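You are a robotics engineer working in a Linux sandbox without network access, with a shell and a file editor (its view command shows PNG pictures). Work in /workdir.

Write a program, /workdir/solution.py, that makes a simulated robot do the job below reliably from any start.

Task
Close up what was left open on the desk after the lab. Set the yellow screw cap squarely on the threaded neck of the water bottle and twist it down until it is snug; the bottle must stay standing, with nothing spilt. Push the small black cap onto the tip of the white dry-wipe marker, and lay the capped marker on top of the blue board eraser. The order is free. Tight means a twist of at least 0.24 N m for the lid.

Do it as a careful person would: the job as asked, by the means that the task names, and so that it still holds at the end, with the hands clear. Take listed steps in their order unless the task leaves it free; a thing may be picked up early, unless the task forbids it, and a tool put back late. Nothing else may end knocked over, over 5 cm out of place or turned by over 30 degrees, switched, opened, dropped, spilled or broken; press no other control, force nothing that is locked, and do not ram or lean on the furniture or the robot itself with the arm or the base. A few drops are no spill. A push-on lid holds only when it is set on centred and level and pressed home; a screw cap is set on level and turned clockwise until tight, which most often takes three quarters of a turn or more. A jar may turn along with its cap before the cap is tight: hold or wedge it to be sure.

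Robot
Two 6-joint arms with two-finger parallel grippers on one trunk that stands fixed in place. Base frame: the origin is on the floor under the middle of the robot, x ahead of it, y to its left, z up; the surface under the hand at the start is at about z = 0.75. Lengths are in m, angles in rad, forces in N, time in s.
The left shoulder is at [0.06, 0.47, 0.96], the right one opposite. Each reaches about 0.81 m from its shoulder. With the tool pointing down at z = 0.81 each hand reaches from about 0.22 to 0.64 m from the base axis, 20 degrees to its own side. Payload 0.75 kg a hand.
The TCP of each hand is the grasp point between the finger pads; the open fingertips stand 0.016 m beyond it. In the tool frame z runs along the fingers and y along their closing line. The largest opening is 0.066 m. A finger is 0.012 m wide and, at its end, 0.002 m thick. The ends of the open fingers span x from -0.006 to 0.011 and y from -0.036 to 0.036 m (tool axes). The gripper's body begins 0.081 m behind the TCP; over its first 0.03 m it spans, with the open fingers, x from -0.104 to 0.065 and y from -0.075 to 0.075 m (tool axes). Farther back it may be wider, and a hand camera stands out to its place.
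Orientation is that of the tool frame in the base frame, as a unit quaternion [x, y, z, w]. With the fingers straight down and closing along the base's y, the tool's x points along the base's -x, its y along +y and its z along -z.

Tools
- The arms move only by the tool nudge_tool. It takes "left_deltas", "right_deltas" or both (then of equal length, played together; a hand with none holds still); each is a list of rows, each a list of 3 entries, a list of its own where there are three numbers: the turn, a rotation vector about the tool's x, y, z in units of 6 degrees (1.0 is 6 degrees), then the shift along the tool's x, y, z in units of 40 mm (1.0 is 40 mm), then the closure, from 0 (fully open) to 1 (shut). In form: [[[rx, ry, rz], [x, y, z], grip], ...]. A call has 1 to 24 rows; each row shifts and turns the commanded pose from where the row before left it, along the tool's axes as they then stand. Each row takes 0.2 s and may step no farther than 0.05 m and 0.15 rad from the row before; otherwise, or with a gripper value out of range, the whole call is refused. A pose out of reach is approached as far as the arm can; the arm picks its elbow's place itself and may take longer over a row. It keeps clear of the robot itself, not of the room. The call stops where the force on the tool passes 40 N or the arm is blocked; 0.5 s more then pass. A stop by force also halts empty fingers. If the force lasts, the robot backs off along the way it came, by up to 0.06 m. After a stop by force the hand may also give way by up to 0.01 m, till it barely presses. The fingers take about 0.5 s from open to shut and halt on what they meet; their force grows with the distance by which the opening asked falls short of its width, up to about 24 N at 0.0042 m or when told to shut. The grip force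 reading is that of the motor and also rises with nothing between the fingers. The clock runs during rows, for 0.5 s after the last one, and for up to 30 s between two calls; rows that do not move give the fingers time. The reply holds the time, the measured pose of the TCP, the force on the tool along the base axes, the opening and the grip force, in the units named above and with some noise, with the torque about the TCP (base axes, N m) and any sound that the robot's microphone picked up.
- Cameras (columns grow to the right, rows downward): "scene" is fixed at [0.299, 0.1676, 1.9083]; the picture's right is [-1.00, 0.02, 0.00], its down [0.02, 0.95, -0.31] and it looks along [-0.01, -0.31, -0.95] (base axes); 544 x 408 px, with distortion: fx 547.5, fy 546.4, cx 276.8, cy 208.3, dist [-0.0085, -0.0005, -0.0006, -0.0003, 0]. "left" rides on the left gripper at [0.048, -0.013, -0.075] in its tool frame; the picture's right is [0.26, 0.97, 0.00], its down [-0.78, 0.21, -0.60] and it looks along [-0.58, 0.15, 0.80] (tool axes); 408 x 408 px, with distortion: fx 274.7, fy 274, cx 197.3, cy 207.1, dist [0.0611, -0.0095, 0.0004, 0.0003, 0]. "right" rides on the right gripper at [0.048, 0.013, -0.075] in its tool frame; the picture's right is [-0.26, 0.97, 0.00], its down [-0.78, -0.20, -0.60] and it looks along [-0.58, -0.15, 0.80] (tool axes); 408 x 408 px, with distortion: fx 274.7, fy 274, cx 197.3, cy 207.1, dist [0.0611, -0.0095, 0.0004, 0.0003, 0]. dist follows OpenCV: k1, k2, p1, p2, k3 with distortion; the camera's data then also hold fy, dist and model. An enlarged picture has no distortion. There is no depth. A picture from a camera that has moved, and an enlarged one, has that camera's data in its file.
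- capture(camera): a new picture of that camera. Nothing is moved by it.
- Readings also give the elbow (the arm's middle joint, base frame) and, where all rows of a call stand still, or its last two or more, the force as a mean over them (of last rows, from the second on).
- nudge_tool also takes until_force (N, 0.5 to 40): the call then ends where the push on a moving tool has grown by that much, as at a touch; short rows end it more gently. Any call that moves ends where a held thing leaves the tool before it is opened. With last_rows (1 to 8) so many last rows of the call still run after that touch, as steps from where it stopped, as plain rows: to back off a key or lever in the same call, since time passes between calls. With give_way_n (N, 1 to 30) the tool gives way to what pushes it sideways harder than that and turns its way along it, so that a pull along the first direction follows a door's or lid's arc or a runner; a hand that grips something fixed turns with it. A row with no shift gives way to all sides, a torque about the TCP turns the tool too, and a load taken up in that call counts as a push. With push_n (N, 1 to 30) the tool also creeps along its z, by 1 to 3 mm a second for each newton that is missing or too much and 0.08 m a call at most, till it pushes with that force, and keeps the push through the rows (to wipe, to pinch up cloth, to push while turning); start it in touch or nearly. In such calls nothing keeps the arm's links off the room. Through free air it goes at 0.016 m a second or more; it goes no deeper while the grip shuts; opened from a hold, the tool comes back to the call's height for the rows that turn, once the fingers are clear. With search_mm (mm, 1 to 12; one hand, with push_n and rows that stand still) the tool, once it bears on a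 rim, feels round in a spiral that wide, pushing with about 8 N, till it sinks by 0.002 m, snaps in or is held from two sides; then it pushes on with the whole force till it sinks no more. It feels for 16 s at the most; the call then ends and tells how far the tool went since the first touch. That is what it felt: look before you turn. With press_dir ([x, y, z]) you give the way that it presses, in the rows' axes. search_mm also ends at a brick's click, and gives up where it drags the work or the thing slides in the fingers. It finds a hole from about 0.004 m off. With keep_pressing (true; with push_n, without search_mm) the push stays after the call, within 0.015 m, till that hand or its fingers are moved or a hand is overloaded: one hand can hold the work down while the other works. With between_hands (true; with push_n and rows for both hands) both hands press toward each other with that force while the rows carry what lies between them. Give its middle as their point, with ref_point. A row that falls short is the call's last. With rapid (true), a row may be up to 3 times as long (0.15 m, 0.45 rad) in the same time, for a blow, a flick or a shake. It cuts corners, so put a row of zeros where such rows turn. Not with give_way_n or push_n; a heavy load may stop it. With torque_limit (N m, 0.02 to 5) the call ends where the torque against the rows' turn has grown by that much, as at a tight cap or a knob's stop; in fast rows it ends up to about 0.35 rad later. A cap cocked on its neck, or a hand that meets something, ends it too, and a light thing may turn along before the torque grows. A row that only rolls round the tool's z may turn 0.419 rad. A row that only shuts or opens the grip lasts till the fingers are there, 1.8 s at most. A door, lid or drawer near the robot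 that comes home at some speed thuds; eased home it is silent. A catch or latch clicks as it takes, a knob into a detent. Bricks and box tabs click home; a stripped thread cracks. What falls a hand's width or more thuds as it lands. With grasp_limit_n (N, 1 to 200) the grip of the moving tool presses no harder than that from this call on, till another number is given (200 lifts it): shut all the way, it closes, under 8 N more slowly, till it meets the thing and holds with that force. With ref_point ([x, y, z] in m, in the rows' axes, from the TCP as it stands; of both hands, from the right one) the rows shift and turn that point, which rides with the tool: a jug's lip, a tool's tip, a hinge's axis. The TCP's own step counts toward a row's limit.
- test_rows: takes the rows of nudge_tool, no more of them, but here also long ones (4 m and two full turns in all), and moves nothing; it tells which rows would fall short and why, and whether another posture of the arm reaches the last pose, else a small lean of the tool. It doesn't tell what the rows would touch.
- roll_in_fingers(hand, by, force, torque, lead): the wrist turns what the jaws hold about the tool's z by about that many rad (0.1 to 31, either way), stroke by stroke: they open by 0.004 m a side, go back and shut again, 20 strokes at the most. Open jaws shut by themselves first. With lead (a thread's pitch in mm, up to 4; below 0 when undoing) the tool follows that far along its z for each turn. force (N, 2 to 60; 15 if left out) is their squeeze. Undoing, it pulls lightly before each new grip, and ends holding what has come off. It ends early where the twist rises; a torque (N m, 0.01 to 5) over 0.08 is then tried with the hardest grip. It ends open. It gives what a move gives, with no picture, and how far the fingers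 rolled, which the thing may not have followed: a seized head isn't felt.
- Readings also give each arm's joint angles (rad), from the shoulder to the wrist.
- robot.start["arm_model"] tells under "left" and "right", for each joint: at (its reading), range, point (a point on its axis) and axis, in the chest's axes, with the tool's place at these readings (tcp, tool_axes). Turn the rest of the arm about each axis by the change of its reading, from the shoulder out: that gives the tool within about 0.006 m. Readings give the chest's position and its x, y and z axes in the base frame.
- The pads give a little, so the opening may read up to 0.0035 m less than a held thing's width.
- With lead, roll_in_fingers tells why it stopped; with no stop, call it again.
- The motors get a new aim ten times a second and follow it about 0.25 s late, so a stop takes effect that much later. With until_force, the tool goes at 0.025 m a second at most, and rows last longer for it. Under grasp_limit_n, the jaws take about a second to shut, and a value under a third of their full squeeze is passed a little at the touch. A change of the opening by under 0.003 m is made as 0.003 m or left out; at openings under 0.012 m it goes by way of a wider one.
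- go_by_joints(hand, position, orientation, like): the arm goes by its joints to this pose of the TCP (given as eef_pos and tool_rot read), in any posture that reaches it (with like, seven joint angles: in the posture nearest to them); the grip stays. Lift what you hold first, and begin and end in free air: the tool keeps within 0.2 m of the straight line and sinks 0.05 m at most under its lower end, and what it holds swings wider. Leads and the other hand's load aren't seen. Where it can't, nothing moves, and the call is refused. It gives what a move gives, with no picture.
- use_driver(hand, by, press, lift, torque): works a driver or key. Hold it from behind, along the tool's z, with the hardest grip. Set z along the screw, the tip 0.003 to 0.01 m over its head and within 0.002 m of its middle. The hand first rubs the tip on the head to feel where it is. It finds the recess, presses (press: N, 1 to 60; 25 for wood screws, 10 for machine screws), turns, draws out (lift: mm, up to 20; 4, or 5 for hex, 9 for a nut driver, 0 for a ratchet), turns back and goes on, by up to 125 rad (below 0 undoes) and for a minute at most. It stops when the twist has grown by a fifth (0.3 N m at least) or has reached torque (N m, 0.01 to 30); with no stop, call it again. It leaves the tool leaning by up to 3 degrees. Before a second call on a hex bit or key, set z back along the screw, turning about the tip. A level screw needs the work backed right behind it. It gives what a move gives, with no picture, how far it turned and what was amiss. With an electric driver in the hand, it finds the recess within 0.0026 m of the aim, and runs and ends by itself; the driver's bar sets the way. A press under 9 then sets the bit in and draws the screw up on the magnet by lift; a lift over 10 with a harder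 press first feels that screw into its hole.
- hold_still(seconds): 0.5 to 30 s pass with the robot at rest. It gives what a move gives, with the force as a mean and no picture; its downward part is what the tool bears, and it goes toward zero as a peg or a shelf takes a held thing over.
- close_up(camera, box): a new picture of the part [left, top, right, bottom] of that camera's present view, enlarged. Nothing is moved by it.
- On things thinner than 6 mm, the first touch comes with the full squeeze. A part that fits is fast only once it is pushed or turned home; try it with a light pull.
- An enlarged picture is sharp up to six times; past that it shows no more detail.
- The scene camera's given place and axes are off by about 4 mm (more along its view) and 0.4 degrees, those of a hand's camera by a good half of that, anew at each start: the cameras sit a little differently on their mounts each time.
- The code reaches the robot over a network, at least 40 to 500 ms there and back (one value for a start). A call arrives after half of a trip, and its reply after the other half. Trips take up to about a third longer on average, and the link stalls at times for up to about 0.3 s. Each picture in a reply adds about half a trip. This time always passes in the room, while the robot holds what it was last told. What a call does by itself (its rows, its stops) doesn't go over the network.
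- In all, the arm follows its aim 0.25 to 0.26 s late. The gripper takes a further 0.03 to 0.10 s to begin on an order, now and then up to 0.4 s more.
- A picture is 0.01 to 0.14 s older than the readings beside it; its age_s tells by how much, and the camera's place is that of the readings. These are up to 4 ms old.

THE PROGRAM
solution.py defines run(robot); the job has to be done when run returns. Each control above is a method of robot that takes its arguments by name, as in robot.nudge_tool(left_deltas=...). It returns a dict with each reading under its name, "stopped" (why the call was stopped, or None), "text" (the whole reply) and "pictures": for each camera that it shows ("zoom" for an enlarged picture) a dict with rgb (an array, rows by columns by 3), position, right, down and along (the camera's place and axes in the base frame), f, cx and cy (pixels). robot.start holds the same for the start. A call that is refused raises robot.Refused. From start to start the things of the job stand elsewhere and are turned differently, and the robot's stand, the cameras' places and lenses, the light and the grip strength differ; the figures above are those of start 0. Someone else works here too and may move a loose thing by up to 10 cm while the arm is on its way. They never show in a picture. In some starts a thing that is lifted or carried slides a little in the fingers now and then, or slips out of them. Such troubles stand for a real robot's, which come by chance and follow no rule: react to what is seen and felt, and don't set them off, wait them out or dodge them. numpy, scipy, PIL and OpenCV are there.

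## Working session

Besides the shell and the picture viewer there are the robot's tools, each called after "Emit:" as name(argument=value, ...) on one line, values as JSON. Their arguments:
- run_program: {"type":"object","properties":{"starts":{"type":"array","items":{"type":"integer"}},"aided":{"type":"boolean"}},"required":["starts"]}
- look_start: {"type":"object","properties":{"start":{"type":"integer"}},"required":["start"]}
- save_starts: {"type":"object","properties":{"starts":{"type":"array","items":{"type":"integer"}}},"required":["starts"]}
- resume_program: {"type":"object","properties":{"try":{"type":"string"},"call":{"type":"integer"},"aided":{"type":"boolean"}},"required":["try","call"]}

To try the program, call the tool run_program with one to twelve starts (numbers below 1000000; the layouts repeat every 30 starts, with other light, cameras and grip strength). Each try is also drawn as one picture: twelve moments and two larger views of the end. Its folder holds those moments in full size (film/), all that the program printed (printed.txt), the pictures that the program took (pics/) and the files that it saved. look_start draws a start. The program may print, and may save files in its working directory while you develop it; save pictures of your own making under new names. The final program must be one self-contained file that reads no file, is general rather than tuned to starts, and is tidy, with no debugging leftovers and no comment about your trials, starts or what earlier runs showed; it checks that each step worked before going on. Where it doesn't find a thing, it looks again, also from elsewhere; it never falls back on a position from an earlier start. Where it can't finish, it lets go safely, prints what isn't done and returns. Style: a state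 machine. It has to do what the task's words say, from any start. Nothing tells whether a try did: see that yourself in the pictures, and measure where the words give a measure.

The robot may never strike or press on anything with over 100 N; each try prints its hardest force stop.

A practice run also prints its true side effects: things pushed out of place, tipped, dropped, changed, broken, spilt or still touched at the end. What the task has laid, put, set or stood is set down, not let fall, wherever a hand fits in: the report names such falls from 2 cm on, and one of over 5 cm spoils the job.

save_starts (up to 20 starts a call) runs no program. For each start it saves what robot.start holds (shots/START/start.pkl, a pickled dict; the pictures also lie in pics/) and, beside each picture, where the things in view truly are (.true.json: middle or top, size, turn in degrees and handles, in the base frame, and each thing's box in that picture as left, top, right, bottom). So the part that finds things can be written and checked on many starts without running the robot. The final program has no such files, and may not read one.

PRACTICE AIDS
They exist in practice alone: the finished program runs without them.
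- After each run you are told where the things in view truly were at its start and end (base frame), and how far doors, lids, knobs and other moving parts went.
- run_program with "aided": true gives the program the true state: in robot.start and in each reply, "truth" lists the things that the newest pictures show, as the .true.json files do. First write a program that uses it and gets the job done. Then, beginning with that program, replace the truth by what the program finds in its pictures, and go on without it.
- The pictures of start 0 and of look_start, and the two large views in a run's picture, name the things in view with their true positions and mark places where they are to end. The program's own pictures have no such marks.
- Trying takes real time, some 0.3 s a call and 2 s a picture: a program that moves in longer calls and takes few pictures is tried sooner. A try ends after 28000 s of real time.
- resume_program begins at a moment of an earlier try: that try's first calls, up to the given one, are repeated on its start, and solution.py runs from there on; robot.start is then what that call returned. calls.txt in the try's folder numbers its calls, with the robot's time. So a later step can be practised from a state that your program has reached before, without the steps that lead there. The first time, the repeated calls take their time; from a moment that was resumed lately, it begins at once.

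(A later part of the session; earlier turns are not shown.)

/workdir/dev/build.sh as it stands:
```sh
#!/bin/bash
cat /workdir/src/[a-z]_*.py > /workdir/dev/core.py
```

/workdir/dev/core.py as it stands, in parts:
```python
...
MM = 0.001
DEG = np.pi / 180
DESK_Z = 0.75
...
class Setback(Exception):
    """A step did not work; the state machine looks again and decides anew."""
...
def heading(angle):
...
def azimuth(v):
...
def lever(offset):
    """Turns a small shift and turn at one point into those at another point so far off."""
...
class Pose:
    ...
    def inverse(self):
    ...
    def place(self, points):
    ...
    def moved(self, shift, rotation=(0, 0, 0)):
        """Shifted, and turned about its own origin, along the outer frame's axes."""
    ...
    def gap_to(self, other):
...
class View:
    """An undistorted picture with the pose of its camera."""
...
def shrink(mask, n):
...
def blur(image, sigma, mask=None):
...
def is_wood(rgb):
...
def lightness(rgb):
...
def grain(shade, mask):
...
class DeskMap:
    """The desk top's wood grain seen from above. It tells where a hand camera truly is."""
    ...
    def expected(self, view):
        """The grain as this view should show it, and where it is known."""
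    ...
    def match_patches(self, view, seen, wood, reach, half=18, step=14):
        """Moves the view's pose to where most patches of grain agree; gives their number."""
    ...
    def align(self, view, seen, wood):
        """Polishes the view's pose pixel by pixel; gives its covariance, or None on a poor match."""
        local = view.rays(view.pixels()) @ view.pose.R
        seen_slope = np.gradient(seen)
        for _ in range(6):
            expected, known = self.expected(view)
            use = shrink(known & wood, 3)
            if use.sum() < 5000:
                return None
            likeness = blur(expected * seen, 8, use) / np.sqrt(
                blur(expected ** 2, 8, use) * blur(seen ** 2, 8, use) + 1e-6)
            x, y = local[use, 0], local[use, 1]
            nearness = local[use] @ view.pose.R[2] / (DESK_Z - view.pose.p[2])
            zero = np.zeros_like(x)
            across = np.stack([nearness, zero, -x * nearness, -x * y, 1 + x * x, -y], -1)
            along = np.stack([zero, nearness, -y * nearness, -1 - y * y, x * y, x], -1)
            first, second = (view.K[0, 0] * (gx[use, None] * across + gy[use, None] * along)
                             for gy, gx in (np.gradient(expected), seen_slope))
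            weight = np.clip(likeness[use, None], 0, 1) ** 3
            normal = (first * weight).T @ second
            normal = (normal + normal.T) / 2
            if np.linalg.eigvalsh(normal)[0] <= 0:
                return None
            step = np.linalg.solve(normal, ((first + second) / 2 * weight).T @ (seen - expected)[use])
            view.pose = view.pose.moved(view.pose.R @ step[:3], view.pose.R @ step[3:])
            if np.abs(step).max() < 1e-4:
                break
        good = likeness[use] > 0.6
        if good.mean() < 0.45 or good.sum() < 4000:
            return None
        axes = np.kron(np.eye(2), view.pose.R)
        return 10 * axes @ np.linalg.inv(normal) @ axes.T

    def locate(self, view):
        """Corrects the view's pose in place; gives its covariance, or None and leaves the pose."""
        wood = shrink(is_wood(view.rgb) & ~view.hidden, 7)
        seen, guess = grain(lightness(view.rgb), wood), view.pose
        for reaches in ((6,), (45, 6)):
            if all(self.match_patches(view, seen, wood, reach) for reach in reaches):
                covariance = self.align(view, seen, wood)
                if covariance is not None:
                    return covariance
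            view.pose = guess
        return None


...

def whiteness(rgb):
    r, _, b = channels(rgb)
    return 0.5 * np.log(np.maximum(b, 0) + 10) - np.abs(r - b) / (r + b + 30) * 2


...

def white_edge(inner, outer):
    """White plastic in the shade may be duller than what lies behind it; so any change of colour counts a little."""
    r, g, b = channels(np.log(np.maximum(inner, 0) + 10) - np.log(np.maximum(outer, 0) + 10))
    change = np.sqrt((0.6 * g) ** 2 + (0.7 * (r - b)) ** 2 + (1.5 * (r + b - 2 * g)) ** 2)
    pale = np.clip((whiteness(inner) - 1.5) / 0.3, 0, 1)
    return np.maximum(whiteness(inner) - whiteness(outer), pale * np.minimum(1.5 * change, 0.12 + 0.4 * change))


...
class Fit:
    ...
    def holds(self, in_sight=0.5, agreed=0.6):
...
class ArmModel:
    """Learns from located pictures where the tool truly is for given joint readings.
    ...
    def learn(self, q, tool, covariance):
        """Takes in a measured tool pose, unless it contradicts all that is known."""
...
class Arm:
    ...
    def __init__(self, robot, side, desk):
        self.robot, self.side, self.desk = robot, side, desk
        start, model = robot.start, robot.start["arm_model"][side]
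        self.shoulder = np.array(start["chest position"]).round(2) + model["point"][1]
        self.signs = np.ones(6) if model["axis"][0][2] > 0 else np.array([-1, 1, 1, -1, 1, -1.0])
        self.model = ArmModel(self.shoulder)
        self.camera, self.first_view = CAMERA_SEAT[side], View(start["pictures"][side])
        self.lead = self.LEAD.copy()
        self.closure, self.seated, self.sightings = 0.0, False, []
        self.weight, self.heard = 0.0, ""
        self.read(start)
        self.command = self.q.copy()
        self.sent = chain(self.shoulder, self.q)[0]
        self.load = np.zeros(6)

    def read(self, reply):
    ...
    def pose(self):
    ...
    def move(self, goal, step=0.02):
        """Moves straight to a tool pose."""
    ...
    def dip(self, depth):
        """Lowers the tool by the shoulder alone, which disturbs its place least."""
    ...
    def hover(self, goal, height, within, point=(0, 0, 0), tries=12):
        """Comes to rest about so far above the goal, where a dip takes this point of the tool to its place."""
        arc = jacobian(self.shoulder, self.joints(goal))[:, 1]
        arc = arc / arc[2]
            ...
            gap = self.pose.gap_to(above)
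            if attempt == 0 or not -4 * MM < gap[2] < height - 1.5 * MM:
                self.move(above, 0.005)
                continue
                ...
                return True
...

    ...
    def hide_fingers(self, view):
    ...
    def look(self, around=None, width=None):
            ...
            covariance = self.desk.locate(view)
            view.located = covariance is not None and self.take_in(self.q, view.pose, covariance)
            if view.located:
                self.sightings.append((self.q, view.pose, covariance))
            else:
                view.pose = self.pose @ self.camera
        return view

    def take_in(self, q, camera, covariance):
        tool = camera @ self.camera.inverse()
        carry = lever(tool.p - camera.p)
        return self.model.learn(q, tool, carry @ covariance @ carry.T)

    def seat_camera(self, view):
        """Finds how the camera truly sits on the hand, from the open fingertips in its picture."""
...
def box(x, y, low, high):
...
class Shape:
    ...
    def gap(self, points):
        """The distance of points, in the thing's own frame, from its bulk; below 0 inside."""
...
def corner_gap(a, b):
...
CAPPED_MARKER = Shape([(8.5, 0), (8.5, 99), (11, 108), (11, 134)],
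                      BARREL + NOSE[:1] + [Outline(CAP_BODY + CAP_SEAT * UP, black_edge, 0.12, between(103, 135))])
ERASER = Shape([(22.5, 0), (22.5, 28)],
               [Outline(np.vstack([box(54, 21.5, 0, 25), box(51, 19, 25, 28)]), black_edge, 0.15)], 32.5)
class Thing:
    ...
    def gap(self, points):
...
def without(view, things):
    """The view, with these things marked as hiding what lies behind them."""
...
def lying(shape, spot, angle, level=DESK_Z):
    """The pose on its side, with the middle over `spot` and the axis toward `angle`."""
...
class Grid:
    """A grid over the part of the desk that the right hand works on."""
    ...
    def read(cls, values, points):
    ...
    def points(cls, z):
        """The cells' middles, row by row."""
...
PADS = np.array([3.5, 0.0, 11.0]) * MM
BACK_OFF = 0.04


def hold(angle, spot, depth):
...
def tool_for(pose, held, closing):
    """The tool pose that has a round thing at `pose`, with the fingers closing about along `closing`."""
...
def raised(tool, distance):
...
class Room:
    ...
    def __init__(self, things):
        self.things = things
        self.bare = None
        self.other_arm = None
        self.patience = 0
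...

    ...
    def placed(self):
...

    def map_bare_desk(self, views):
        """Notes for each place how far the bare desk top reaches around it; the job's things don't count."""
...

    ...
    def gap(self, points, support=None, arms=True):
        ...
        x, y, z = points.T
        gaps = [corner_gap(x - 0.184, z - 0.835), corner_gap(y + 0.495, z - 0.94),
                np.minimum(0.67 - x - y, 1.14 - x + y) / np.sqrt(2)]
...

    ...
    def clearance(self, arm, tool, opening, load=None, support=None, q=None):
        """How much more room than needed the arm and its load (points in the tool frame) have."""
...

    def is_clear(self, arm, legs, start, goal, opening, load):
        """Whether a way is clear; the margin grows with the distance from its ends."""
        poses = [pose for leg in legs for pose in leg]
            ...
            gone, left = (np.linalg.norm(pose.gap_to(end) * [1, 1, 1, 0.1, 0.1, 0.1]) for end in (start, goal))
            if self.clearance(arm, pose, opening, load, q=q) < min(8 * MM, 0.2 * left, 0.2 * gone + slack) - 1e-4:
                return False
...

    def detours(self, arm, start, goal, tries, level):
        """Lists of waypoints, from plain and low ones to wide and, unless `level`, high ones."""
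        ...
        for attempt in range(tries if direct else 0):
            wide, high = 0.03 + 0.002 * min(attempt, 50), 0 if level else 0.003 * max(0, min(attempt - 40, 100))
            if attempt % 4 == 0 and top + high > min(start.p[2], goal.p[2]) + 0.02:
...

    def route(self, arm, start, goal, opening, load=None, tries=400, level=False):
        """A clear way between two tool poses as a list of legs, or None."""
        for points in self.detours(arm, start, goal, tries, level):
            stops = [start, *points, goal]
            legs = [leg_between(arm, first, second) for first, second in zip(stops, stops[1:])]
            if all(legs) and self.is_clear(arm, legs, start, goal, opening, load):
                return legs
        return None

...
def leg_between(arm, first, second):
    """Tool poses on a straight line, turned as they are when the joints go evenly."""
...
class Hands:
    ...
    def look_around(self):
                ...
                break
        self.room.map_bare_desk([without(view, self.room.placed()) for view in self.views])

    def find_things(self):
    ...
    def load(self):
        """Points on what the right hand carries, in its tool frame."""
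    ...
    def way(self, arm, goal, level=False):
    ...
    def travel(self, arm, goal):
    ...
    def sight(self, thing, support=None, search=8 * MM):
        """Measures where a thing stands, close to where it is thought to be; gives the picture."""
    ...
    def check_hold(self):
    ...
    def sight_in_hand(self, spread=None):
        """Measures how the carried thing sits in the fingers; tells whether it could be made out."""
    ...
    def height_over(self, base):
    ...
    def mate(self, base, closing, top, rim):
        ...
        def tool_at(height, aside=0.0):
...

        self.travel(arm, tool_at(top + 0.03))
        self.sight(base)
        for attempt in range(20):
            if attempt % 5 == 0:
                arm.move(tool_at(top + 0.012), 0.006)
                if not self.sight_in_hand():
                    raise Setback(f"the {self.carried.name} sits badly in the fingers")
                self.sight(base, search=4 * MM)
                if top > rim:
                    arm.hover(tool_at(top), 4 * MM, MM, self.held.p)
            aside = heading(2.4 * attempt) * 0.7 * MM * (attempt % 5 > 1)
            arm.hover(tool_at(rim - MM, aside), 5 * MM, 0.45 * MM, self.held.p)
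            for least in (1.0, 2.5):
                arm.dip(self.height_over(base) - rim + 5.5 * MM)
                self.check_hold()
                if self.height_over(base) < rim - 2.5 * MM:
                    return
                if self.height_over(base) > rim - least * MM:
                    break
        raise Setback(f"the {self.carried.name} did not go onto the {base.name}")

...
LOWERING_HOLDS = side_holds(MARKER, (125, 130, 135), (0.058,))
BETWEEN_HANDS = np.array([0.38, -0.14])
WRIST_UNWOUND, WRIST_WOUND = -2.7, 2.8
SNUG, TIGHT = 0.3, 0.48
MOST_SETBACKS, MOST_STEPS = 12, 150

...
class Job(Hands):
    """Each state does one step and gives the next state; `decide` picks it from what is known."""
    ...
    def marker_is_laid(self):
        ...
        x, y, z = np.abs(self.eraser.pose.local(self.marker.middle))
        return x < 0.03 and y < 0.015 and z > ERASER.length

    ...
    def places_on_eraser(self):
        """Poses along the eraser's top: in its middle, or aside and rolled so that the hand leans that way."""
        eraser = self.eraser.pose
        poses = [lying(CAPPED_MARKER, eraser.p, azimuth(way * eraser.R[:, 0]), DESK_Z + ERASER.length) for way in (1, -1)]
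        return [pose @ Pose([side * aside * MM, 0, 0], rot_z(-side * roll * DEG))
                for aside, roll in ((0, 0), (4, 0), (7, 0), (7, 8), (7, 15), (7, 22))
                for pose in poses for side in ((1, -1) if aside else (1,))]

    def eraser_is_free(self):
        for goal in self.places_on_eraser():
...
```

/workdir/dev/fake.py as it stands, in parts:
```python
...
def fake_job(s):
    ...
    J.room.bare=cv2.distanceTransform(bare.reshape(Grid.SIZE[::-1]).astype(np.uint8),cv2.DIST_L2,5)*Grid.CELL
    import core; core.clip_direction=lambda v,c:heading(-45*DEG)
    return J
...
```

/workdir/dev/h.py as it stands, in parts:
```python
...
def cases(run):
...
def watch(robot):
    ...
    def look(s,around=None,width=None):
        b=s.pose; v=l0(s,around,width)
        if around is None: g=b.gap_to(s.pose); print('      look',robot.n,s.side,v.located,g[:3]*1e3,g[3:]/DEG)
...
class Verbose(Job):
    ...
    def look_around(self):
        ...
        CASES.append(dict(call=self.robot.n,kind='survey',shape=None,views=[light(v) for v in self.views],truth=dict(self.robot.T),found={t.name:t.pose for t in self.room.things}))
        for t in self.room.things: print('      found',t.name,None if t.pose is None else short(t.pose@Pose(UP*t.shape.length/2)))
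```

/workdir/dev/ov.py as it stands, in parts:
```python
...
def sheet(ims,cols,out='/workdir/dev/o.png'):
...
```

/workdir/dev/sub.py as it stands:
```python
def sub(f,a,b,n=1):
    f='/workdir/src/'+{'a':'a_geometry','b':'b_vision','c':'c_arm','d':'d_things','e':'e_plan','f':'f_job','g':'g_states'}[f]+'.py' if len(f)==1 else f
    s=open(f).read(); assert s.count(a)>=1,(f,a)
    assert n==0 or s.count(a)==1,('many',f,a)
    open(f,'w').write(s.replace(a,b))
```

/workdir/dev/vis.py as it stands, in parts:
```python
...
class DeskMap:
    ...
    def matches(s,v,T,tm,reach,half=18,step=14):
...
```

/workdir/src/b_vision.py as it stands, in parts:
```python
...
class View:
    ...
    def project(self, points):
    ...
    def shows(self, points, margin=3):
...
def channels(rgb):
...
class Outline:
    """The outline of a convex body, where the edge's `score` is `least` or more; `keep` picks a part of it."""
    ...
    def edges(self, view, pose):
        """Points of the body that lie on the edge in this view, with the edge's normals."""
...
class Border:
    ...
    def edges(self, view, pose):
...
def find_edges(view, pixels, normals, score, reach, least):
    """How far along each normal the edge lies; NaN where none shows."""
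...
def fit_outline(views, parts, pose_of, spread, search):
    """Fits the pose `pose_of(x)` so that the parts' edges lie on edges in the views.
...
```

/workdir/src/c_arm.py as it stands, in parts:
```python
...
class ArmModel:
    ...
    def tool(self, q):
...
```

```bash
cd /workdir/dev; cat > t_loc.py <<'E'
from h import *
import core
class R: pass
ims=[]
for run in ('020_start0','026_start0'):
    L=pickle.load(open(f'/workdir/runs/{run}/log.pkl','rb'))
    r=R(); D,name,r.start=load(f'/workdir/runs/{run}/snap_8.pkl',r); A=D['right']; desk=D['desk']
    A.read(L[9][2]); v=View(L[10][2]['pictures']['zoom']); v.pose=A.pose@A.camera; A.seat_camera(v); A.hide_fingers(v)
    g=v.pose
    wood = shrink(is_wood(v.rgb) & ~v.hidden, 7); seen=grain(lightness(v.rgb), wood)
    for reach in (6,45,6):
        n=desk.match_patches(v,seen,wood,reach); print(run,reach,n,g.gap_to(v.pose)*np.r_[[1e3]*3,[1/DEG]*3])
        if reach==6 and n:
            p=v.pose; c=desk.align(v,seen,wood); print('  align',None if c is None else np.sqrt(np.diag(c))*np.r_[[1e3]*3,[1/DEG]*3],g.gap_to(v.pose)*np.r_[[1e3]*3,[1/DEG]*3])
            e,known=desk.expected(v); use=shrink(known&wood,3); lk=blur(e*seen,8,use)/np.sqrt(blur(e**2,8,use)*blur(seen**2,8,use)+1e-6); print('  use',use.sum(),'good',(lk[use]>.6).mean(),np.median(lk[use]))
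            ims.append(np.uint8(np.clip(np.dstack([lk*use*255]*3),0,255)))
            v.pose=g
    ims.append(v.rgb)
ov.sheet(ims,3,'o.png')
E
python t_loc.py
```

```text
020_start0 6 128 [  3.19 -22.47   8.26   1.86   1.82   1.88]
  align [0.77 1.79 0.58 0.21 0.09 0.04] [ -3.23 -13.95   3.62   0.72   1.01   2.11]
  use 51825 good 0.5698794018330922 0.65706474
020_start0 45 151 [-2.05 -6.3   0.96 -0.29  1.16  1.77]
020_start0 6 188 [-2.02 -6.08  1.09 -0.32  1.17  1.73]
  align [0.6  1.13 0.4  0.13 0.07 0.02] [-3.22 -4.02  0.65 -0.57  1.    1.79]
  use 52148 good 0.8360052159239089 0.85071576
026_start0 6 114 [  2.62 -14.28   4.92   1.02   1.56   1.75]
  align [1.13 3.55 0.99 0.45 0.13 0.09] [  2.94 -50.89  20.43   5.99   1.58   3.42]
  use 47585 good 0.057854365871598194 0.055312376
026_start0 45 177 [-1.78 -5.58  1.24 -0.26  1.14  1.78]
026_start0 6 184 [-1.7  -6.15  0.87 -0.18  1.14  1.74]
  align [0.6  1.15 0.4  0.13 0.07 0.02] [-2.53 -3.49  0.7  -0.51  1.02  1.8 ]
  use 52091 good 0.8325622468372655 0.8492734
```

View /workdir/dev/o.png

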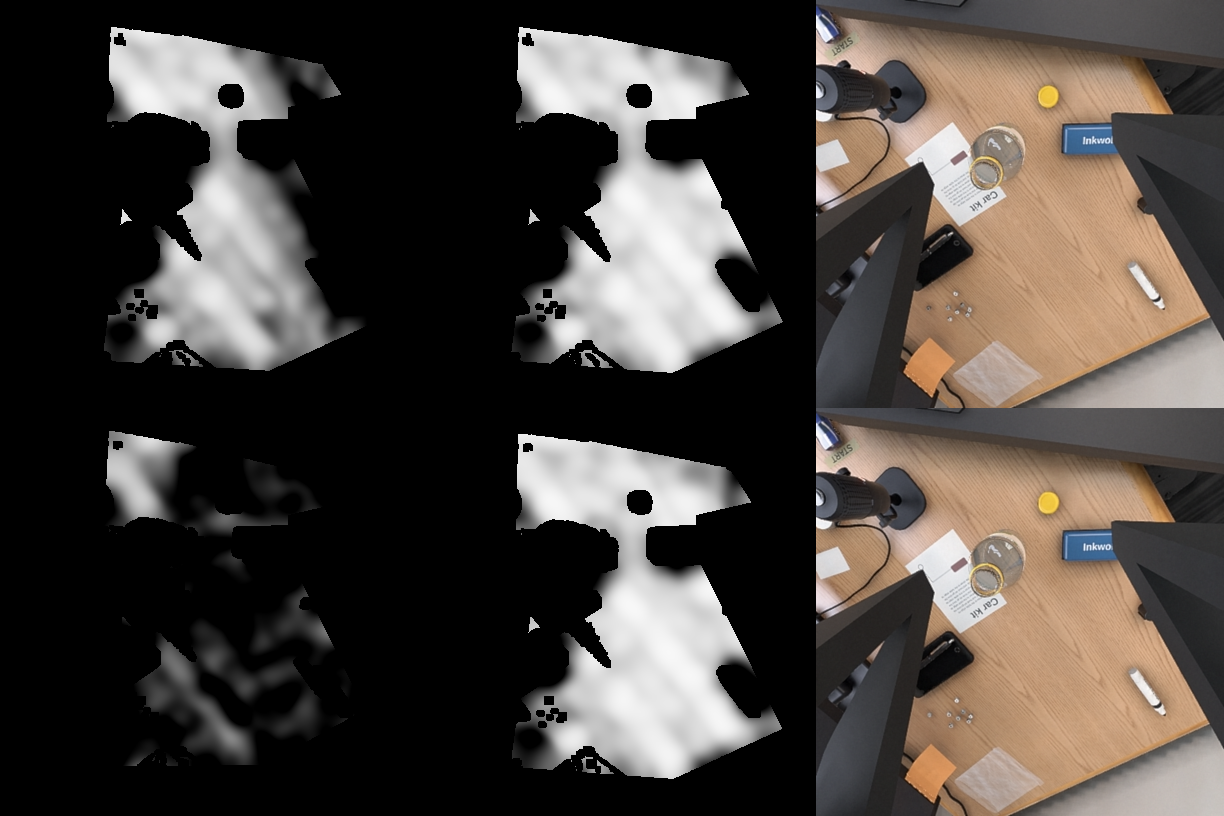

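```bash
cd /workdir/dev; cat > t_w.py <<'E'
from h import *
class R: pass
L=pickle.load(open('/workdir/runs/026_start0/log.pkl','rb'))
r=R(); D,name,r.start=load('/workdir/runs/026_start0/snap_201.pkl',r); J=Job.__new__(Job); vars(J).update(D)
A=J.right; b,grasp,goal,tool,_=J.plan; print('goal',goal.p,'from',J.taken_from.p,[ (t.name,t.pose.p.round(3)) for t in J.room.placed()])
G=raised(tool_for(goal,J.held,tool.R[:,1]),.009)
for p in [A.pose]+leg_between(A,A.pose,G):
    c=p.place(J.load()); print(p.p*1e3,J.room.clearance(A,p,A.opening,J.load())*1e3,'bare',Grid.read(J.room.bare,c.mean(0))*1e3,'gap',J.room.gap(c).min()*1e3)
cv2.imwrite('o.png',cv2.resize(np.uint8(np.clip(J.room.bare*4000+(J.room.bare>0)*60,0,255)),None,fx=2,fy=2))
# platform lower edge
for run,off in (('026_start1',0),('026_start6',11),('026_start4',-4.8),('026_start21',-2.9),('020_start5',-2.8),('020_start7',-7)):
    c=[c for c in cases(run) if c['kind']=='survey'][0]; out=[]
    for zl in (.80,.81,.82):
        body=np.array([[x,y,z] for x in(.12,.18) for y in(-.5,-.24) for z in(zl,.833)])
        part=Outline(body,black_edge,.2,lambda p,e:(p[:,0]>.1799)&(p[:,1]>-.499)&(p[:,1]<-.241))
        o=Pose([0,0,.8]); part.body=body-o.p; 
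        o=Pose([.18,-.37,.8]); part.body=body-o.p; part.keep=lambda p,e:(p[:,0]>-1e-4)&(np.abs(p[:,1])<.129)
        fs=[fit_outline([v],[part],lambda x:o.moved([x[0],0,0]),np.array([.03]),.025) for v in c['views']]
        out.append([(round((f.pose.p[0]-.18)*1e3-off,1),round(f.in_sight,1),round(f.agreed,1)) for f in fs if f.in_sight>.1])
    print(run,[round(v.pose.p[0],2) for v in c['views']]); [print('   ',o) for o in out]
E
python t_w.py 2>&1 | sed 's/np.float64//g'
```

```text
goal [ 0.35 -0.14  0.75] from [ 0.31 -0.37  0.75] [('eraser', array([ 0.28, -0.23,  0.75])), ('screw cap', array([ 0.23, -0.31,  0.75])), ('marker', array([ 0.5 , -0.2 ,  0.76])), ('marker cap', array([ 0.54, -0.19,  0.76]))]
[ 312.34 -364.34  963.04] 42.0157462388994 bare [51.18] gap 47.0157462388994
[ 316.12 -342.01  962.97] 29.12364137006759 bare [65.99] gap 34.12364137006759
[ 319.89 -319.67  962.89] 7.635381818862444 bare [79.18] gap 12.635381818862443
[ 323.66 -297.33  962.82] -10.49519124985421 bare [92.4] gap -5.49519124985421
[ 327.43 -275.    962.74] -14.341114319291856 bare [107.13] gap -9.341114319291854
[ 331.21 -252.66  962.67] -14.253491583326891 bare [122.25] gap -9.25349158332689
[ 334.98 -230.32  962.59] -9.240463668028386 bare [141.03] gap -4.240463668028386
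[ 338.75 -207.98  962.52] -2.0615357513350276 bare [133.19] gap 2.9384642486649724
[ 342.53 -185.65  962.45] 5.120066652116656 bare [120.4] gap 10.120066652116657
[ 346.3  -163.31  962.37] 12.305112369932942 bare [108.38] gap 17.305112369932942
[ 350.07 -140.97  962.3 ] 19.49435779758755 bare [95.2] gap 24.494357797587554
026_start1 [(0.24), (0.42), (0.35), (0.24)]
    []
    []
    []
026_start6 [(0.25), (0.42), (0.34), (0.23)]
    []
    []
    []
026_start4 [(0.24), (0.42), (0.34), (0.24)]
    []
    []
    []
026_start21 [(0.24), (0.42), (0.35), (0.24)]
    []
    []
    []
020_start5 [(0.24), (0.42), (0.34), (0.24)]
    []
    []
    []
020_start7 [(0.23), (0.42), (0.34), (0.24)]
    []
    []
    []
```

View /workdir/dev/o.png

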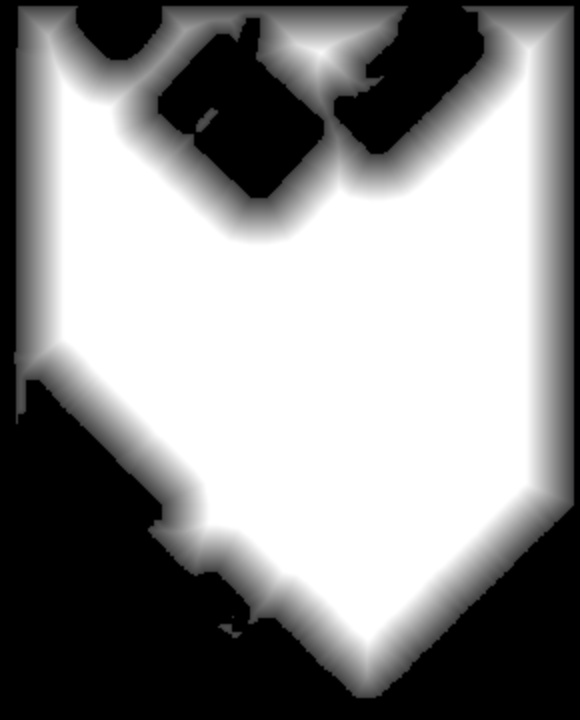

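```bash
cd /workdir/dev; cat > t_pf.py <<'E'
from h import *
ims=[]
for run in ('026_start1','026_start6'):
    c=[c for c in cases(run) if c['kind']=='survey'][0]
    for v in c['views']:
        im=(255*(v.rgb/255.)**.6).astype(np.uint8)
        for z,col in ((.833,(255,0,0)),(.80,(0,255,0))):
            for y in np.arange(-.5,-.1,.03):
                u=v.project(np.array([.18+(0.011 if '6'==run[-1] else 0),y,z])); cv2.circle(im,(int(u[0]),int(u[1])),1,col,-1)
        ims.append(im)
ov.sheet(ims,4,'o.png')
E
python t_pf.py
```

```text
(no output)
```

View /workdir/dev/o.png

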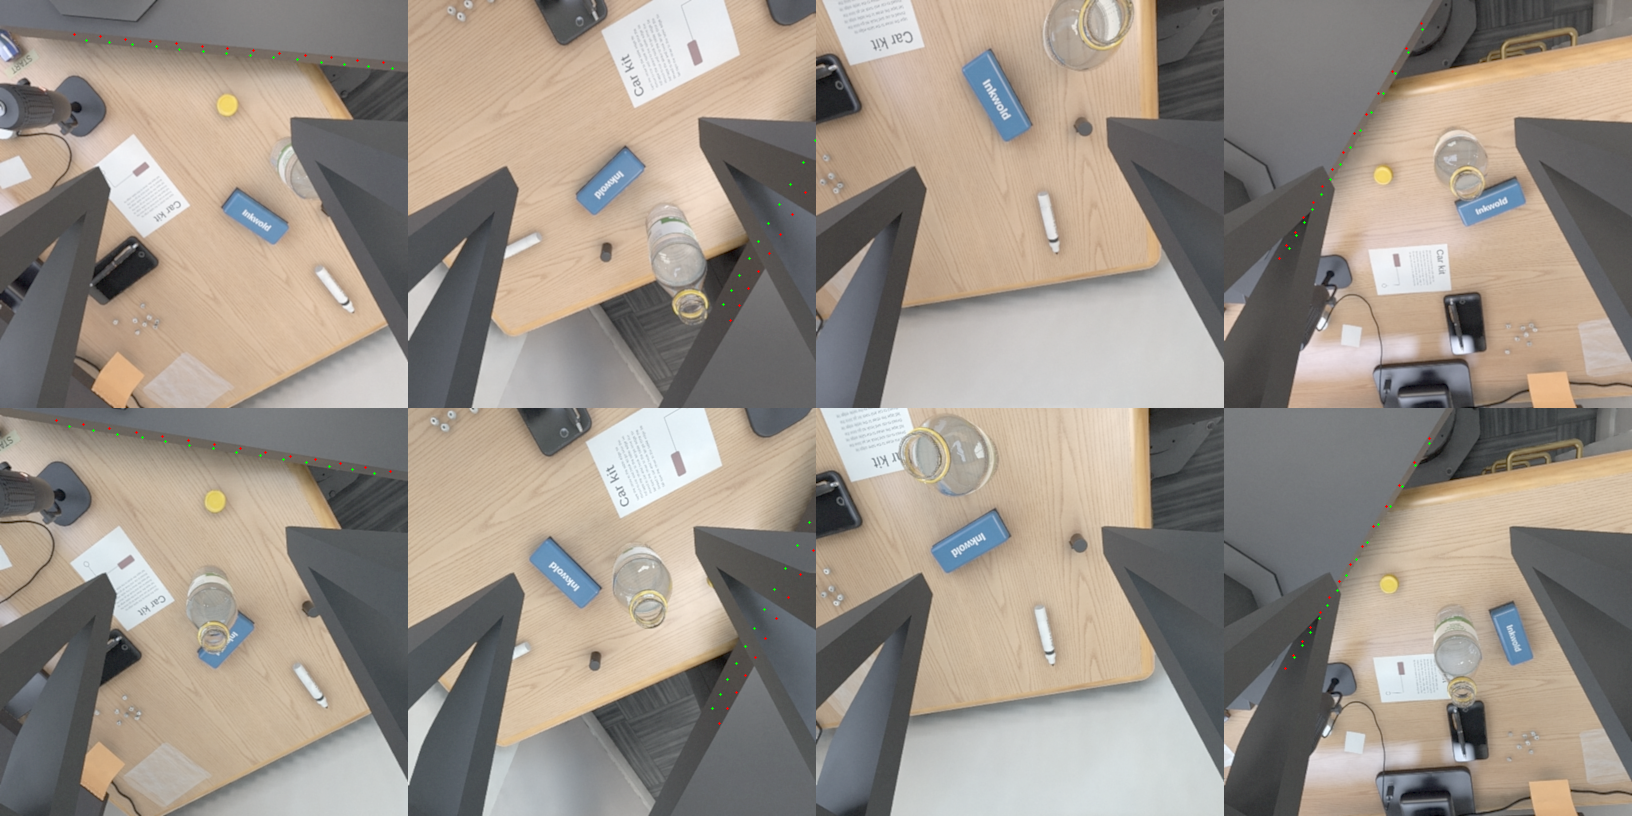

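```bash
cd /workdir/dev; cat > t_pf.py <<'E'
from h import *
part=Outline(box(30,130,0,33)-[.03,0,0],black_edge,.2,lambda p,e:(p[:,0]>-1e-4)&(np.abs(p[:,1])<.129))
o=Pose([.18,-.34,.8])
for run,off in (('026_start1',0),('026_start6',11),('026_start4',-4.8),('026_start21',-2.9),('020_start5',-2.8),('020_start7',-7)):
    c=[c for c in cases(run) if c['kind']=='survey'][0]; V=c['views']
    p,n=part.edges(V[0],o); e=find_edges(V[0],V[0].project(o.place(p)),n,black_edge,10,.2)
    f=fit_outline(V,[part],lambda x:o.moved([x[0],0,0]),np.array([.05]),.02)
    print(run,len(p),V[0].shows(o.place(p)).sum(),np.isfinite(e).sum(),round((f.pose.p[0]-.18)*1e3-off,1),f.in_sight,f.agreed)
E
python t_pf.py
```

```text
026_start1 76 76 0 0.0 0.0 0.0
026_start6 74 74 0 -11.0 0.0 0.0
026_start4 75 75 0 4.8 0.0 0.0
026_start21 75 75 0 2.9 0.0 0.0
020_start5 75 75 5 2.8 0.0 0.0
020_start7 75 75 0 7.0 0.0 0.0
```

```bash
cd /workdir/dev; cat >> t_pf.py <<'E'
v=V[0]; u=v.project(o.place(p)); print(p[[0,30]],u[[0,30]],n[30]); print(np.array([v.rgb[int(u[30,1]+k*n[30,1]),int(u[30,0]+k*n[30,0])] for k in range(-10,11,2)]))
E
python t_pf.py | tail -14
```

```text
[[0.   0.13 0.  ]
 [0.   0.02 0.  ]] [[293.28  56.67]
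 [213.1   50.11]] [-0.08  1.  ]
[[ 57  46  38]
 [ 57  49  39]
 [ 56  45  37]
 [ 64  53  43]
 [ 67  55  44]
 [ 72  61  48]
 [ 78  66  52]
 [ 81  68  55]
 [ 86  73  59]
 [ 89  75  59]
 [100  84  67]]
```

```bash
cd /workdir/dev; cat > t_pf.py <<'E'
from h import *
def grey_edge(inner,outer):
    (r,_,b),(R,_,B)=channels(inner),channels(outer)
    return (R-B)/(R+B+30)-(r-b)/(r+b+30)
part=Outline(box(30,130,0,0)-[.03,0,0],grey_edge,.06,lambda p,e:(p[:,0]>-1e-4)&(np.abs(p[:,1])<.129))
o=Pose([.18,-.34,.833])
for run,off in (('026_start1',0),('026_start6',11),('026_start4',-4.8),('026_start21',-2.9),('026_start10',-2),('020_start0',-6.8),('020_start5',-2.8),('020_start7',-7)):
    c=[c for c in cases(run) if c['kind']=='survey'][0]; V=c['views']; out=[]
    for W in ([V[0]],[V[3]],V):
        f=fit_outline(W,[part],lambda x:o.moved([x[0],0,0]),np.array([.05]),.02)
        out.append('%.1f %.2f %.2f'%((f.pose.p[0]-.18)*1e3-off,f.in_sight,f.agreed))
    print(run,out)
v=V[0];p,n=part.edges(v,o); u=v.project(o.place(p)); print(np.array([v.rgb[int(u[30,1]+k*n[30,1]),int(u[30,0]+k*n[30,0])] for k in range(-16,17,2)]).T)
E
python t_pf.py
```

```text
026_start1 ['-3.1 1.00 1.00', '-3.0 0.43 1.00', '-3.1 0.36 1.00']
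026_start6 ['-4.0 1.00 1.00', '-3.5 0.42 1.00', '-3.8 0.35 0.99']
026_start4 ['-0.8 1.00 0.96', '-1.6 0.38 1.00', '-1.0 0.34 0.97']
026_start21 ['-4.2 1.00 0.74', '-3.9 0.37 0.64', '-4.2 0.34 0.72']
026_start10 ['-3.7 0.50 0.75', '-3.7 0.39 1.00', '-3.7 0.21 0.85']
020_start0 ['-2.9 1.00 1.00', '-3.5 0.36 1.00', '-3.0 0.34 0.99']
020_start5 ['-3.2 1.00 0.88', '-2.5 0.39 1.00', '-3.2 0.35 0.90']
020_start7 ['-2.6 1.00 1.00', '-3.1 0.40 1.00', '-2.7 0.35 0.97']
[[ 61  65  65  67  53  55  60  56  62  69  71  75  76  86  93  97 101]
 [ 61  63  59  63  45  45  49  46  52  58  59  62  64  72  77  80  82]
 [ 57  59  57  59  38  37  40  37  42  47  46  51  51  57  62  64  67]]
```

```bash
cd /workdir/dev; cat > /tmp/e2.py <<'E'
import sys; sys.path.insert(0,'/workdir/dev')
from sub import sub
sub('b','''        """Polishes the view's pose pixel by pixel; gives its covariance, or None on a poor match."""''',
'''        """Polishes the view's pose pixel by pixel; gives the share that matches and the pose's covariance."""''')
sub('b','''        for _ in range(6):
            expected, known = self.expected(view)
            use = shrink(known & wood, 3)
            if use.sum() < 5000:
                return None
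''','''        for _ in range(8):
            expected, known = self.expected(view)
            use = shrink(known & wood, 3)
            if use.sum() < 5000:
                break
''')
sub('b','''            if np.linalg.eigvalsh(normal)[0] <= 0:
                return None
''','''            if np.linalg.eigvalsh(normal)[0] <= 0:
                break
''')
sub('b','''            if np.abs(step).max() < 1e-4:
                break
        good = likeness[use] > 0.6
        if good.mean() < 0.45 or good.sum() < 4000:
            return None
        axes = np.kron(np.eye(2), view.pose.R)
        return 10 * axes @ np.linalg.inv(normal) @ axes.T
''','''            if step @ normal @ step < 2:
                good, axes = likeness[use] > 0.6, np.kron(np.eye(2), view.pose.R)
                return good.mean() * (good.sum() > 4000), 10 * axes @ np.linalg.inv(normal) @ axes.T
        return 0.0, None
''')
sub('b','''        for reaches in ((6,), (45, 6)):
            if all(self.match_patches(view, seen, wood, reach) for reach in reaches):
                covariance = self.align(view, seen, wood)
                if covariance is not None:
                    return covariance
            view.pose = guess
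        return None
''','''        matches = [(0.45, None, guess)]
        for reaches in ((6,), (45, 6)):
            view.pose = guess
            if all(self.match_patches(view, seen, wood, reach) for reach in reaches):
                matches.append((*self.align(view, seen, wood), view.pose))
            if matches[-1][0] > 0.7:
                break
        _, covariance, view.pose = max(matches, key=lambda match: match[0])
        return covariance
''')
sub('b','''def white_edge(inner, outer):''','''def grey_edge(inner, outer):
    return redness(outer) - redness(inner)


def white_edge(inner, outer):''')
sub('b','''def whiteness(rgb):
    r, _, b = channels(rgb)
    return 0.5 * np.log(np.maximum(b, 0) + 10) - np.abs(r - b) / (r + b + 30) * 2
''','''def redness(rgb):
    r, _, b = channels(rgb)
    return (r - b) / (r + b + 30)


def whiteness(rgb):
    return 0.5 * np.log(np.maximum(channels(rgb)[2], 0) + 10) - 2 * np.abs(redness(rgb))
''')
sub('d','''    r, _, b = channels(rgb)
    return ((b - r) / (r + b + 30) - 0.08) / 0.08
''','''    return (-redness(rgb) - 0.08) / 0.08
''')
sub('c','''        self.closure, self.seated, self.sightings = 0.0, False, []
''','''        self.closure, self.seated = 0.0, False
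        self.sightings, self.doubted = [], []
''')
sub('c','''            view.located = covariance is not None and self.take_in(self.q, view.pose, covariance)
            if view.located:
                self.sightings.append((self.q, view.pose, covariance))
            else:
                view.pose = self.pose @ self.camera
        return view

    def take_in(self, q, camera, covariance):
        tool = camera @ self.camera.inverse()
        carry = lever(tool.p - camera.p)
        return self.model.learn(q, tool, carry @ covariance @ carry.T)
''','''            if covariance is None or not self.take_in(self.q, view.pose, covariance):
                view.pose = self.pose @ self.camera
            if len(self.doubted) > max(1, min(len(self.sightings), 3)):
                self.relearn(self.doubted)
        return view

    def take_in(self, q, camera, covariance):
        """Lets the model learn from a located picture; tells whether it fits what the model knew."""
        tool = camera @ self.camera.inverse()
        carry = lever(tool.p - camera.p)
        fits = self.model.learn(q, tool, carry @ covariance @ carry.T)
        if fits:
            self.sightings.append((q, camera, covariance))
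        self.doubted = [] if fits else self.doubted + [(q, camera, covariance)]
        return fits

    def relearn(self, sightings):
        self.model, self.sightings, self.doubted = ArmModel(self.shoulder), [], []
        for sighting in sightings:
            self.take_in(*sighting)
''')
sub('c','''            self.model = ArmModel(self.shoulder)
            for sighting in self.sightings:
                self.take_in(*sighting)
        view.pose''','''            self.relearn(self.sightings)
        view.pose''')
sub('c','''            if attempt == 0 or not -4 * MM < gap[2] < height - 1.5 * MM:
''','''            if np.linalg.norm(weight @ gap) > 6 * MM or not -4 * MM < gap[2] < height - 1.5 * MM:
''')
sub('e','''        self.bare = None
''','''        self.bare, self.platform_edge = None, 0.19
''')
sub('e','corner_gap(x - 0.184, z - 0.835)','corner_gap(x - self.platform_edge, z - PLATFORM_TOP)')
sub('e','''BACK_OFF = 0.04
''','''BACK_OFF = 0.04
PLATFORM_TOP = 0.834
''')
sub('e','''    def map_bare_desk(self, views):''','''    def find_platform(self, views):
        """Measures where the edge of the robot's own platform lies on the desk map."""
        rim = Outline(box(30, 130, 0, 0), grey_edge, 0.06,
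                      lambda points, eye: (points[:, 0] > 0.0299) & (np.abs(points[:, 1]) < 0.129))
        fit = fit_outline(views, [rim], lambda x: Pose([0.147 + x[0], -0.34, PLATFORM_TOP]), [0.05], 0.02)
        if fit.holds(0.1, 0.6):
            self.platform_edge = fit.pose.p[0] + 0.034

    def map_bare_desk(self, views):''')
sub('f','''        self.room.map_bare_desk([without(view, self.room.placed()) for view in self.views])
''','''        views = [without(view, self.room.placed()) for view in self.views]
        self.room.find_platform(views)
        self.room.map_bare_desk(views)
''')
sub('e','''    def is_clear(self, arm, legs, start, goal, opening, load):
        """Whether a way is clear; the margin grows with the distance from its ends."""''','''    def is_clear(self, arm, legs, start, goal, opening, load, margin):
        """Whether a way is clear; the margin is reached only at some distance from its ends."""''')
sub('e','min(8 * MM, 0.2 * left','min(margin, 0.2 * left')
sub('e','''0.03 + 0.002 * min(attempt, 50), 0 if level''','''0.02 + 0.002 * (attempt % 55), 0 if level''')
sub('e','''        for points in self.detours(arm, start, goal, tries, level):
            stops = [start, *points, goal]
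            legs = [leg_between(arm, first, second) for first, second in zip(stops, stops[1:])]
            if all(legs) and self.is_clear(arm, legs, start, goal, opening, load):
''','''        for attempt, points in enumerate(self.detours(arm, start, goal, tries, level)):
            stops = [start, *points, goal]
            legs = [leg_between(arm, first, second) for first, second in zip(stops, stops[1:])]
            if all(legs) and self.is_clear(arm, legs, start, goal, opening, load, 8 * MM if attempt < 200 else 2 * MM):
''')
sub('e','tries=400','tries=800')
sub('f','''        for attempt in range(20):
            if attempt % 5 == 0:
                arm.move(tool_at(top + 0.012), 0.006)
                if not self.sight_in_hand():
                    raise Setback(f"the {self.carried.name} sits badly in the fingers")
                self.sight(base, search=4 * MM)
                if top > rim:
                    arm.hover(tool_at(top), 4 * MM, MM, self.held.p)
            aside = heading(2.4 * attempt) * 0.7 * MM * (attempt % 5 > 1)
            arm.hover(tool_at(rim - MM, aside), 5 * MM, 0.45 * MM, self.held.p)
            for least in (1.0, 2.5):
                arm.dip(self.height_over(base) - rim + 5.5 * MM)
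                self.check_hold()
                if self.height_over(base) < rim - 2.5 * MM:
                    return
                if self.height_over(base) > rim - least * MM:
                    break
''','''        for attempt in range(4):
            arm.move(tool_at(top + 0.012), 0.006)
            if not self.sight_in_hand():
                raise Setback(f"the {self.carried.name} sits badly in the fingers")
            self.sight(base, search=4 * MM)
            if top > rim and not sinks_past(top, 0.8 * MM):
                continue
            for index in range(5):
                aside = heading(2.4 * index + attempt) * (index > 1) * (0.7 + 0.3 * attempt) * MM
                if sinks_past(rim, 0.45 * MM, aside):
                    return
''')
sub('f','''        self.travel(arm, tool_at(top + 0.03))
''','''        def sinks_past(height, within, aside=0.0):
            arm.hover(tool_at(height - MM, aside), 5 * MM, within, self.held.p)
            for least in (1.0, 2.5):
                arm.dip(self.height_over(base) - height + 5.5 * MM)
                self.check_hold()
                if not height - 2.5 * MM < self.height_over(base) < height - least * MM:
                    break
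            return self.height_over(base) < height - 2.5 * MM

        self.travel(arm, tool_at(top + 0.03))
''')
sub('g','''        """Poses along the eraser's top: in its middle, or aside and rolled so that the hand leans that way."""
        eraser = self.eraser.pose
        poses = [lying(CAPPED_MARKER, eraser.p, azimuth(way * eraser.R[:, 0]), DESK_Z + ERASER.length) for way in (1, -1)]
''','''        """Poses along the eraser's top: in its middle, or aside and rolled so that the hand leans that way.

        The cap's clip stands out over the end, for a marker that lies on its clip may roll off later.
        """
        eraser = self.eraser.pose
        poses = [lying(CAPPED_MARKER, eraser.p + CLIP_OVERHANG * along, azimuth(along), DESK_Z + ERASER.length)
                 for along in (eraser.R[:, 0], -eraser.R[:, 0])]
''')
sub('g','(7, 15), (7, 22))','(7, 15), (7, 22), (9, 26))')
sub('g','return x < 0.03 and','return x < 0.035 and')
sub('g','''BETWEEN_HANDS = np''','''CLIP_OVERHANG = 0.015
BETWEEN_HANDS = np''')
sub('g','MOST_SETBACKS, MOST_STEPS = 12, 150','MOST_SETBACKS, MOST_STEPS = 16, 200')
sub('/workdir/dev/h.py',"b=s.pose; v=l0(s,around,width)","b=s.pose; n=len(s.sightings); v=l0(s,around,width); v.located=len(s.sightings)!=n")
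sub('/workdir/dev/h.py',"        for t in self.room.things: print('      found'","        print('      platform',self.room.platform_edge)\n        for t in self.room.things: print('      found'")
sub('/workdir/dev/fake.py',"    import core;","    J.room.platform_edge=0.181+float(__import__('os').environ.get('PX',0))\n    import core;")
E
python /tmp/e2.py && bash build.sh && cat > t_lb.py <<'E'
"""locate bench: every whole picture of the runs, from the model at the next snapshot"""
from h import *
import core
class R: pass
for run in sys.argv[1:]:
    L=pickle.load(open(f'/workdir/runs/{run}/log.pkl','rb')); r=R()
    snaps=sorted(glob.glob(f'/workdir/runs/{run}/snap_*.pkl'),key=lambda p:int(p.split('_')[-1][:-4]))
    D,name,r.start=load(snaps[-1],r); desk=D['desk']; G=[]; a0=DeskMap.align; out=[]; t=time.time()
    def al(s,*a): x=a0(s,*a); G.append(round(float(x[0]),2)); return x
    DeskMap.align=al
    for i,(n,k,rep) in enumerate(L[:330]):
        if n=='nudge_tool':
            for s in ('left','right'): D[s].read(rep)
        if n=='close_up' and k['camera']!='scene' and k['box']==[0,0,408,408]:
            A=D[k['camera']]; v=View(rep['pictures']['zoom']); v.pose=g=A.pose@A.camera; A.hide_fingers(v); G.clear()
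            c=desk.locate(v); e=np.linalg.norm((g@A.camera.inverse()).p-(v.pose@A.camera.inverse()).p)*1e3
            out.append('%s%s'%('/'.join(map(str,G)) or '-','' if e<2.5 else '(%.0f)'%e))
    DeskMap.align=a0
    print(run,' '.join(out),'%.2fs'%((time.time()-t)/len(out)))
E
(python t_lb.py 026_start0 026_start1 026_start4 > /tmp/a.txt 2>&1 & python t_lb.py 026_start6 026_start21 026_start10 > /tmp/b.txt 2>&1; wait; cat /tmp/a.txt /tmp/b.txt); for px in 0 0.003 0.006; do PX=$px timeout 100 python t_plan.py 21; done
```

```text
026_start0 0.83 0.9 0.9 0.77 0.76 0.82 0.89 0.86(3) 0.85 0.9 0.9 0.77 0.74 0.81(3) 0.89 0.82 0.89 0.84 0.9 0.9 0.8 0.99 1.0 0.99 0.97 0.99 0.88 0.98 0.96 0.96 0.95 0.93 0.94 0.98 0.82 0.88 0.88 0.77 0.81 0.88 0.88 0.78 0.79 0.77 0.69/0.69 0.82 0.89 0.88 0.77 0.82 0.89 0.88 0.77 0.79 0.77 0.73 0.81 0.88 0.88 0.76 0.78 0.76 0.72 0.8 0.87 0.88 0.76 0.78 0.77 0.73 0.30s
026_start1 0.81 0.88 0.82 0.79 1.0 0.99 0.97 0.96 1.0 0.99 0.85 0.96 0.96 0.97 0.97 0.95 0.95 0.95 0.95 0.99 0.97 0.95 0.86 0.85 0.9 0.9 0.74 0.77(4) 0.86 0.75 0.72 0.69/0.69 0.91 0.9 0.66/0.66 0.65/0.65 0.79 0.8 0.88 0.84 0.79 0.25s
026_start4 0.77 0.91 0.91 0.74 0.98 0.96 0.99 0.96 0.98 0.91 0.97 0.98 0.96 0.94 0.98 0.98 0.97 0.97 0.98 0.97 0.94 0.79(5) 0.94 0.94 0.99 0.84 0.83 0.81 0.83 0.83 0.85 0.81 0.79 0.81 0.86 1.0 0.99 0.73(4) 0.73(4) 0.23s
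026_start6 0.79 0.89 0.86 0.64/0.64 0.99 0.99 0.92 0.88 0.92 0.9 0.87 0.87 0.83 0.97 0.97 0.85 0.88 0.91 0.92 0.9 0.91 0.89 0.84 0.84 0.95 0.89 0.91 0.72 0.77 0.84 0.71 0.7 0.72 0.84 0.86 0.92 0.88 0.64/0.64 0.62/0.62 0.30s
026_start21 0.88 0.9 0.84 0.88 1.0 1.0 1.0 0.95 0.99 0.8 0.96 0.89 0.96 1.0 0.96 0.96 0.96 0.96 0.89 0.85 0.7/0.7 0.72 0.82 0.85 0.84 0.78 0.82 0.85 0.96 0.94 0.56/0.56 0.55/0.55 0.88 0.82 0.78 0.30s
026_start10 0.85 0.87 0.85 0.75 1.0 1.0 0.97 0.94 0.95 0.96 0.82 0.93 0.84 0.94 0.94 0.92 0.94 0.94 0.93 0.91 0.96 0.91 0.9 0.88 0.89 0.96 0.89 0.83 0.65/0.65 0.73 0.84 0.8(4) 0.83 0.7/0.7 0.84 0.88 0.95 0.94 0.7/0.7 0.68/0.68 0.29s
21 OK lay_down stand_up set_cap_o lay_down lay_on_er shift_bot[0.38, -0.14] steady_bolean82 az-90 q[ 1.2 -2.1  0.8 -0.8] shift_bot[0.43, -0.29] 1s
21 OK lay_down stand_up set_cap_o lay_down lay_on_er shift_bot[0.38, -0.14] steady_bolean82 az-90 q[ 1.2 -2.1  0.8 -0.8] shift_bot[0.43, -0.29] 1sTraceback (most recent call last):
  File "/workdir/dev/t_plan.py", line 20, in <module>
    for s in [int(a) for a in sys.argv[1:]] or range(30): sim(s)
                                                          ~~~^^^
  File "/workdir/dev/t_plan.py", line 6, in sim
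    t=time.time(); st=J.decide(); st=None if st.__name__ in ("survey","finish") else st; dt=time.time()-t
                      ~~~~~~~~^^
  File "/workdir/dev/core.py", line 1940, in decide
    raise Setback(f"the {missing[0].name} was not found" if missing else "there is no room to go on")
core.Setback: there is no room to go on
```

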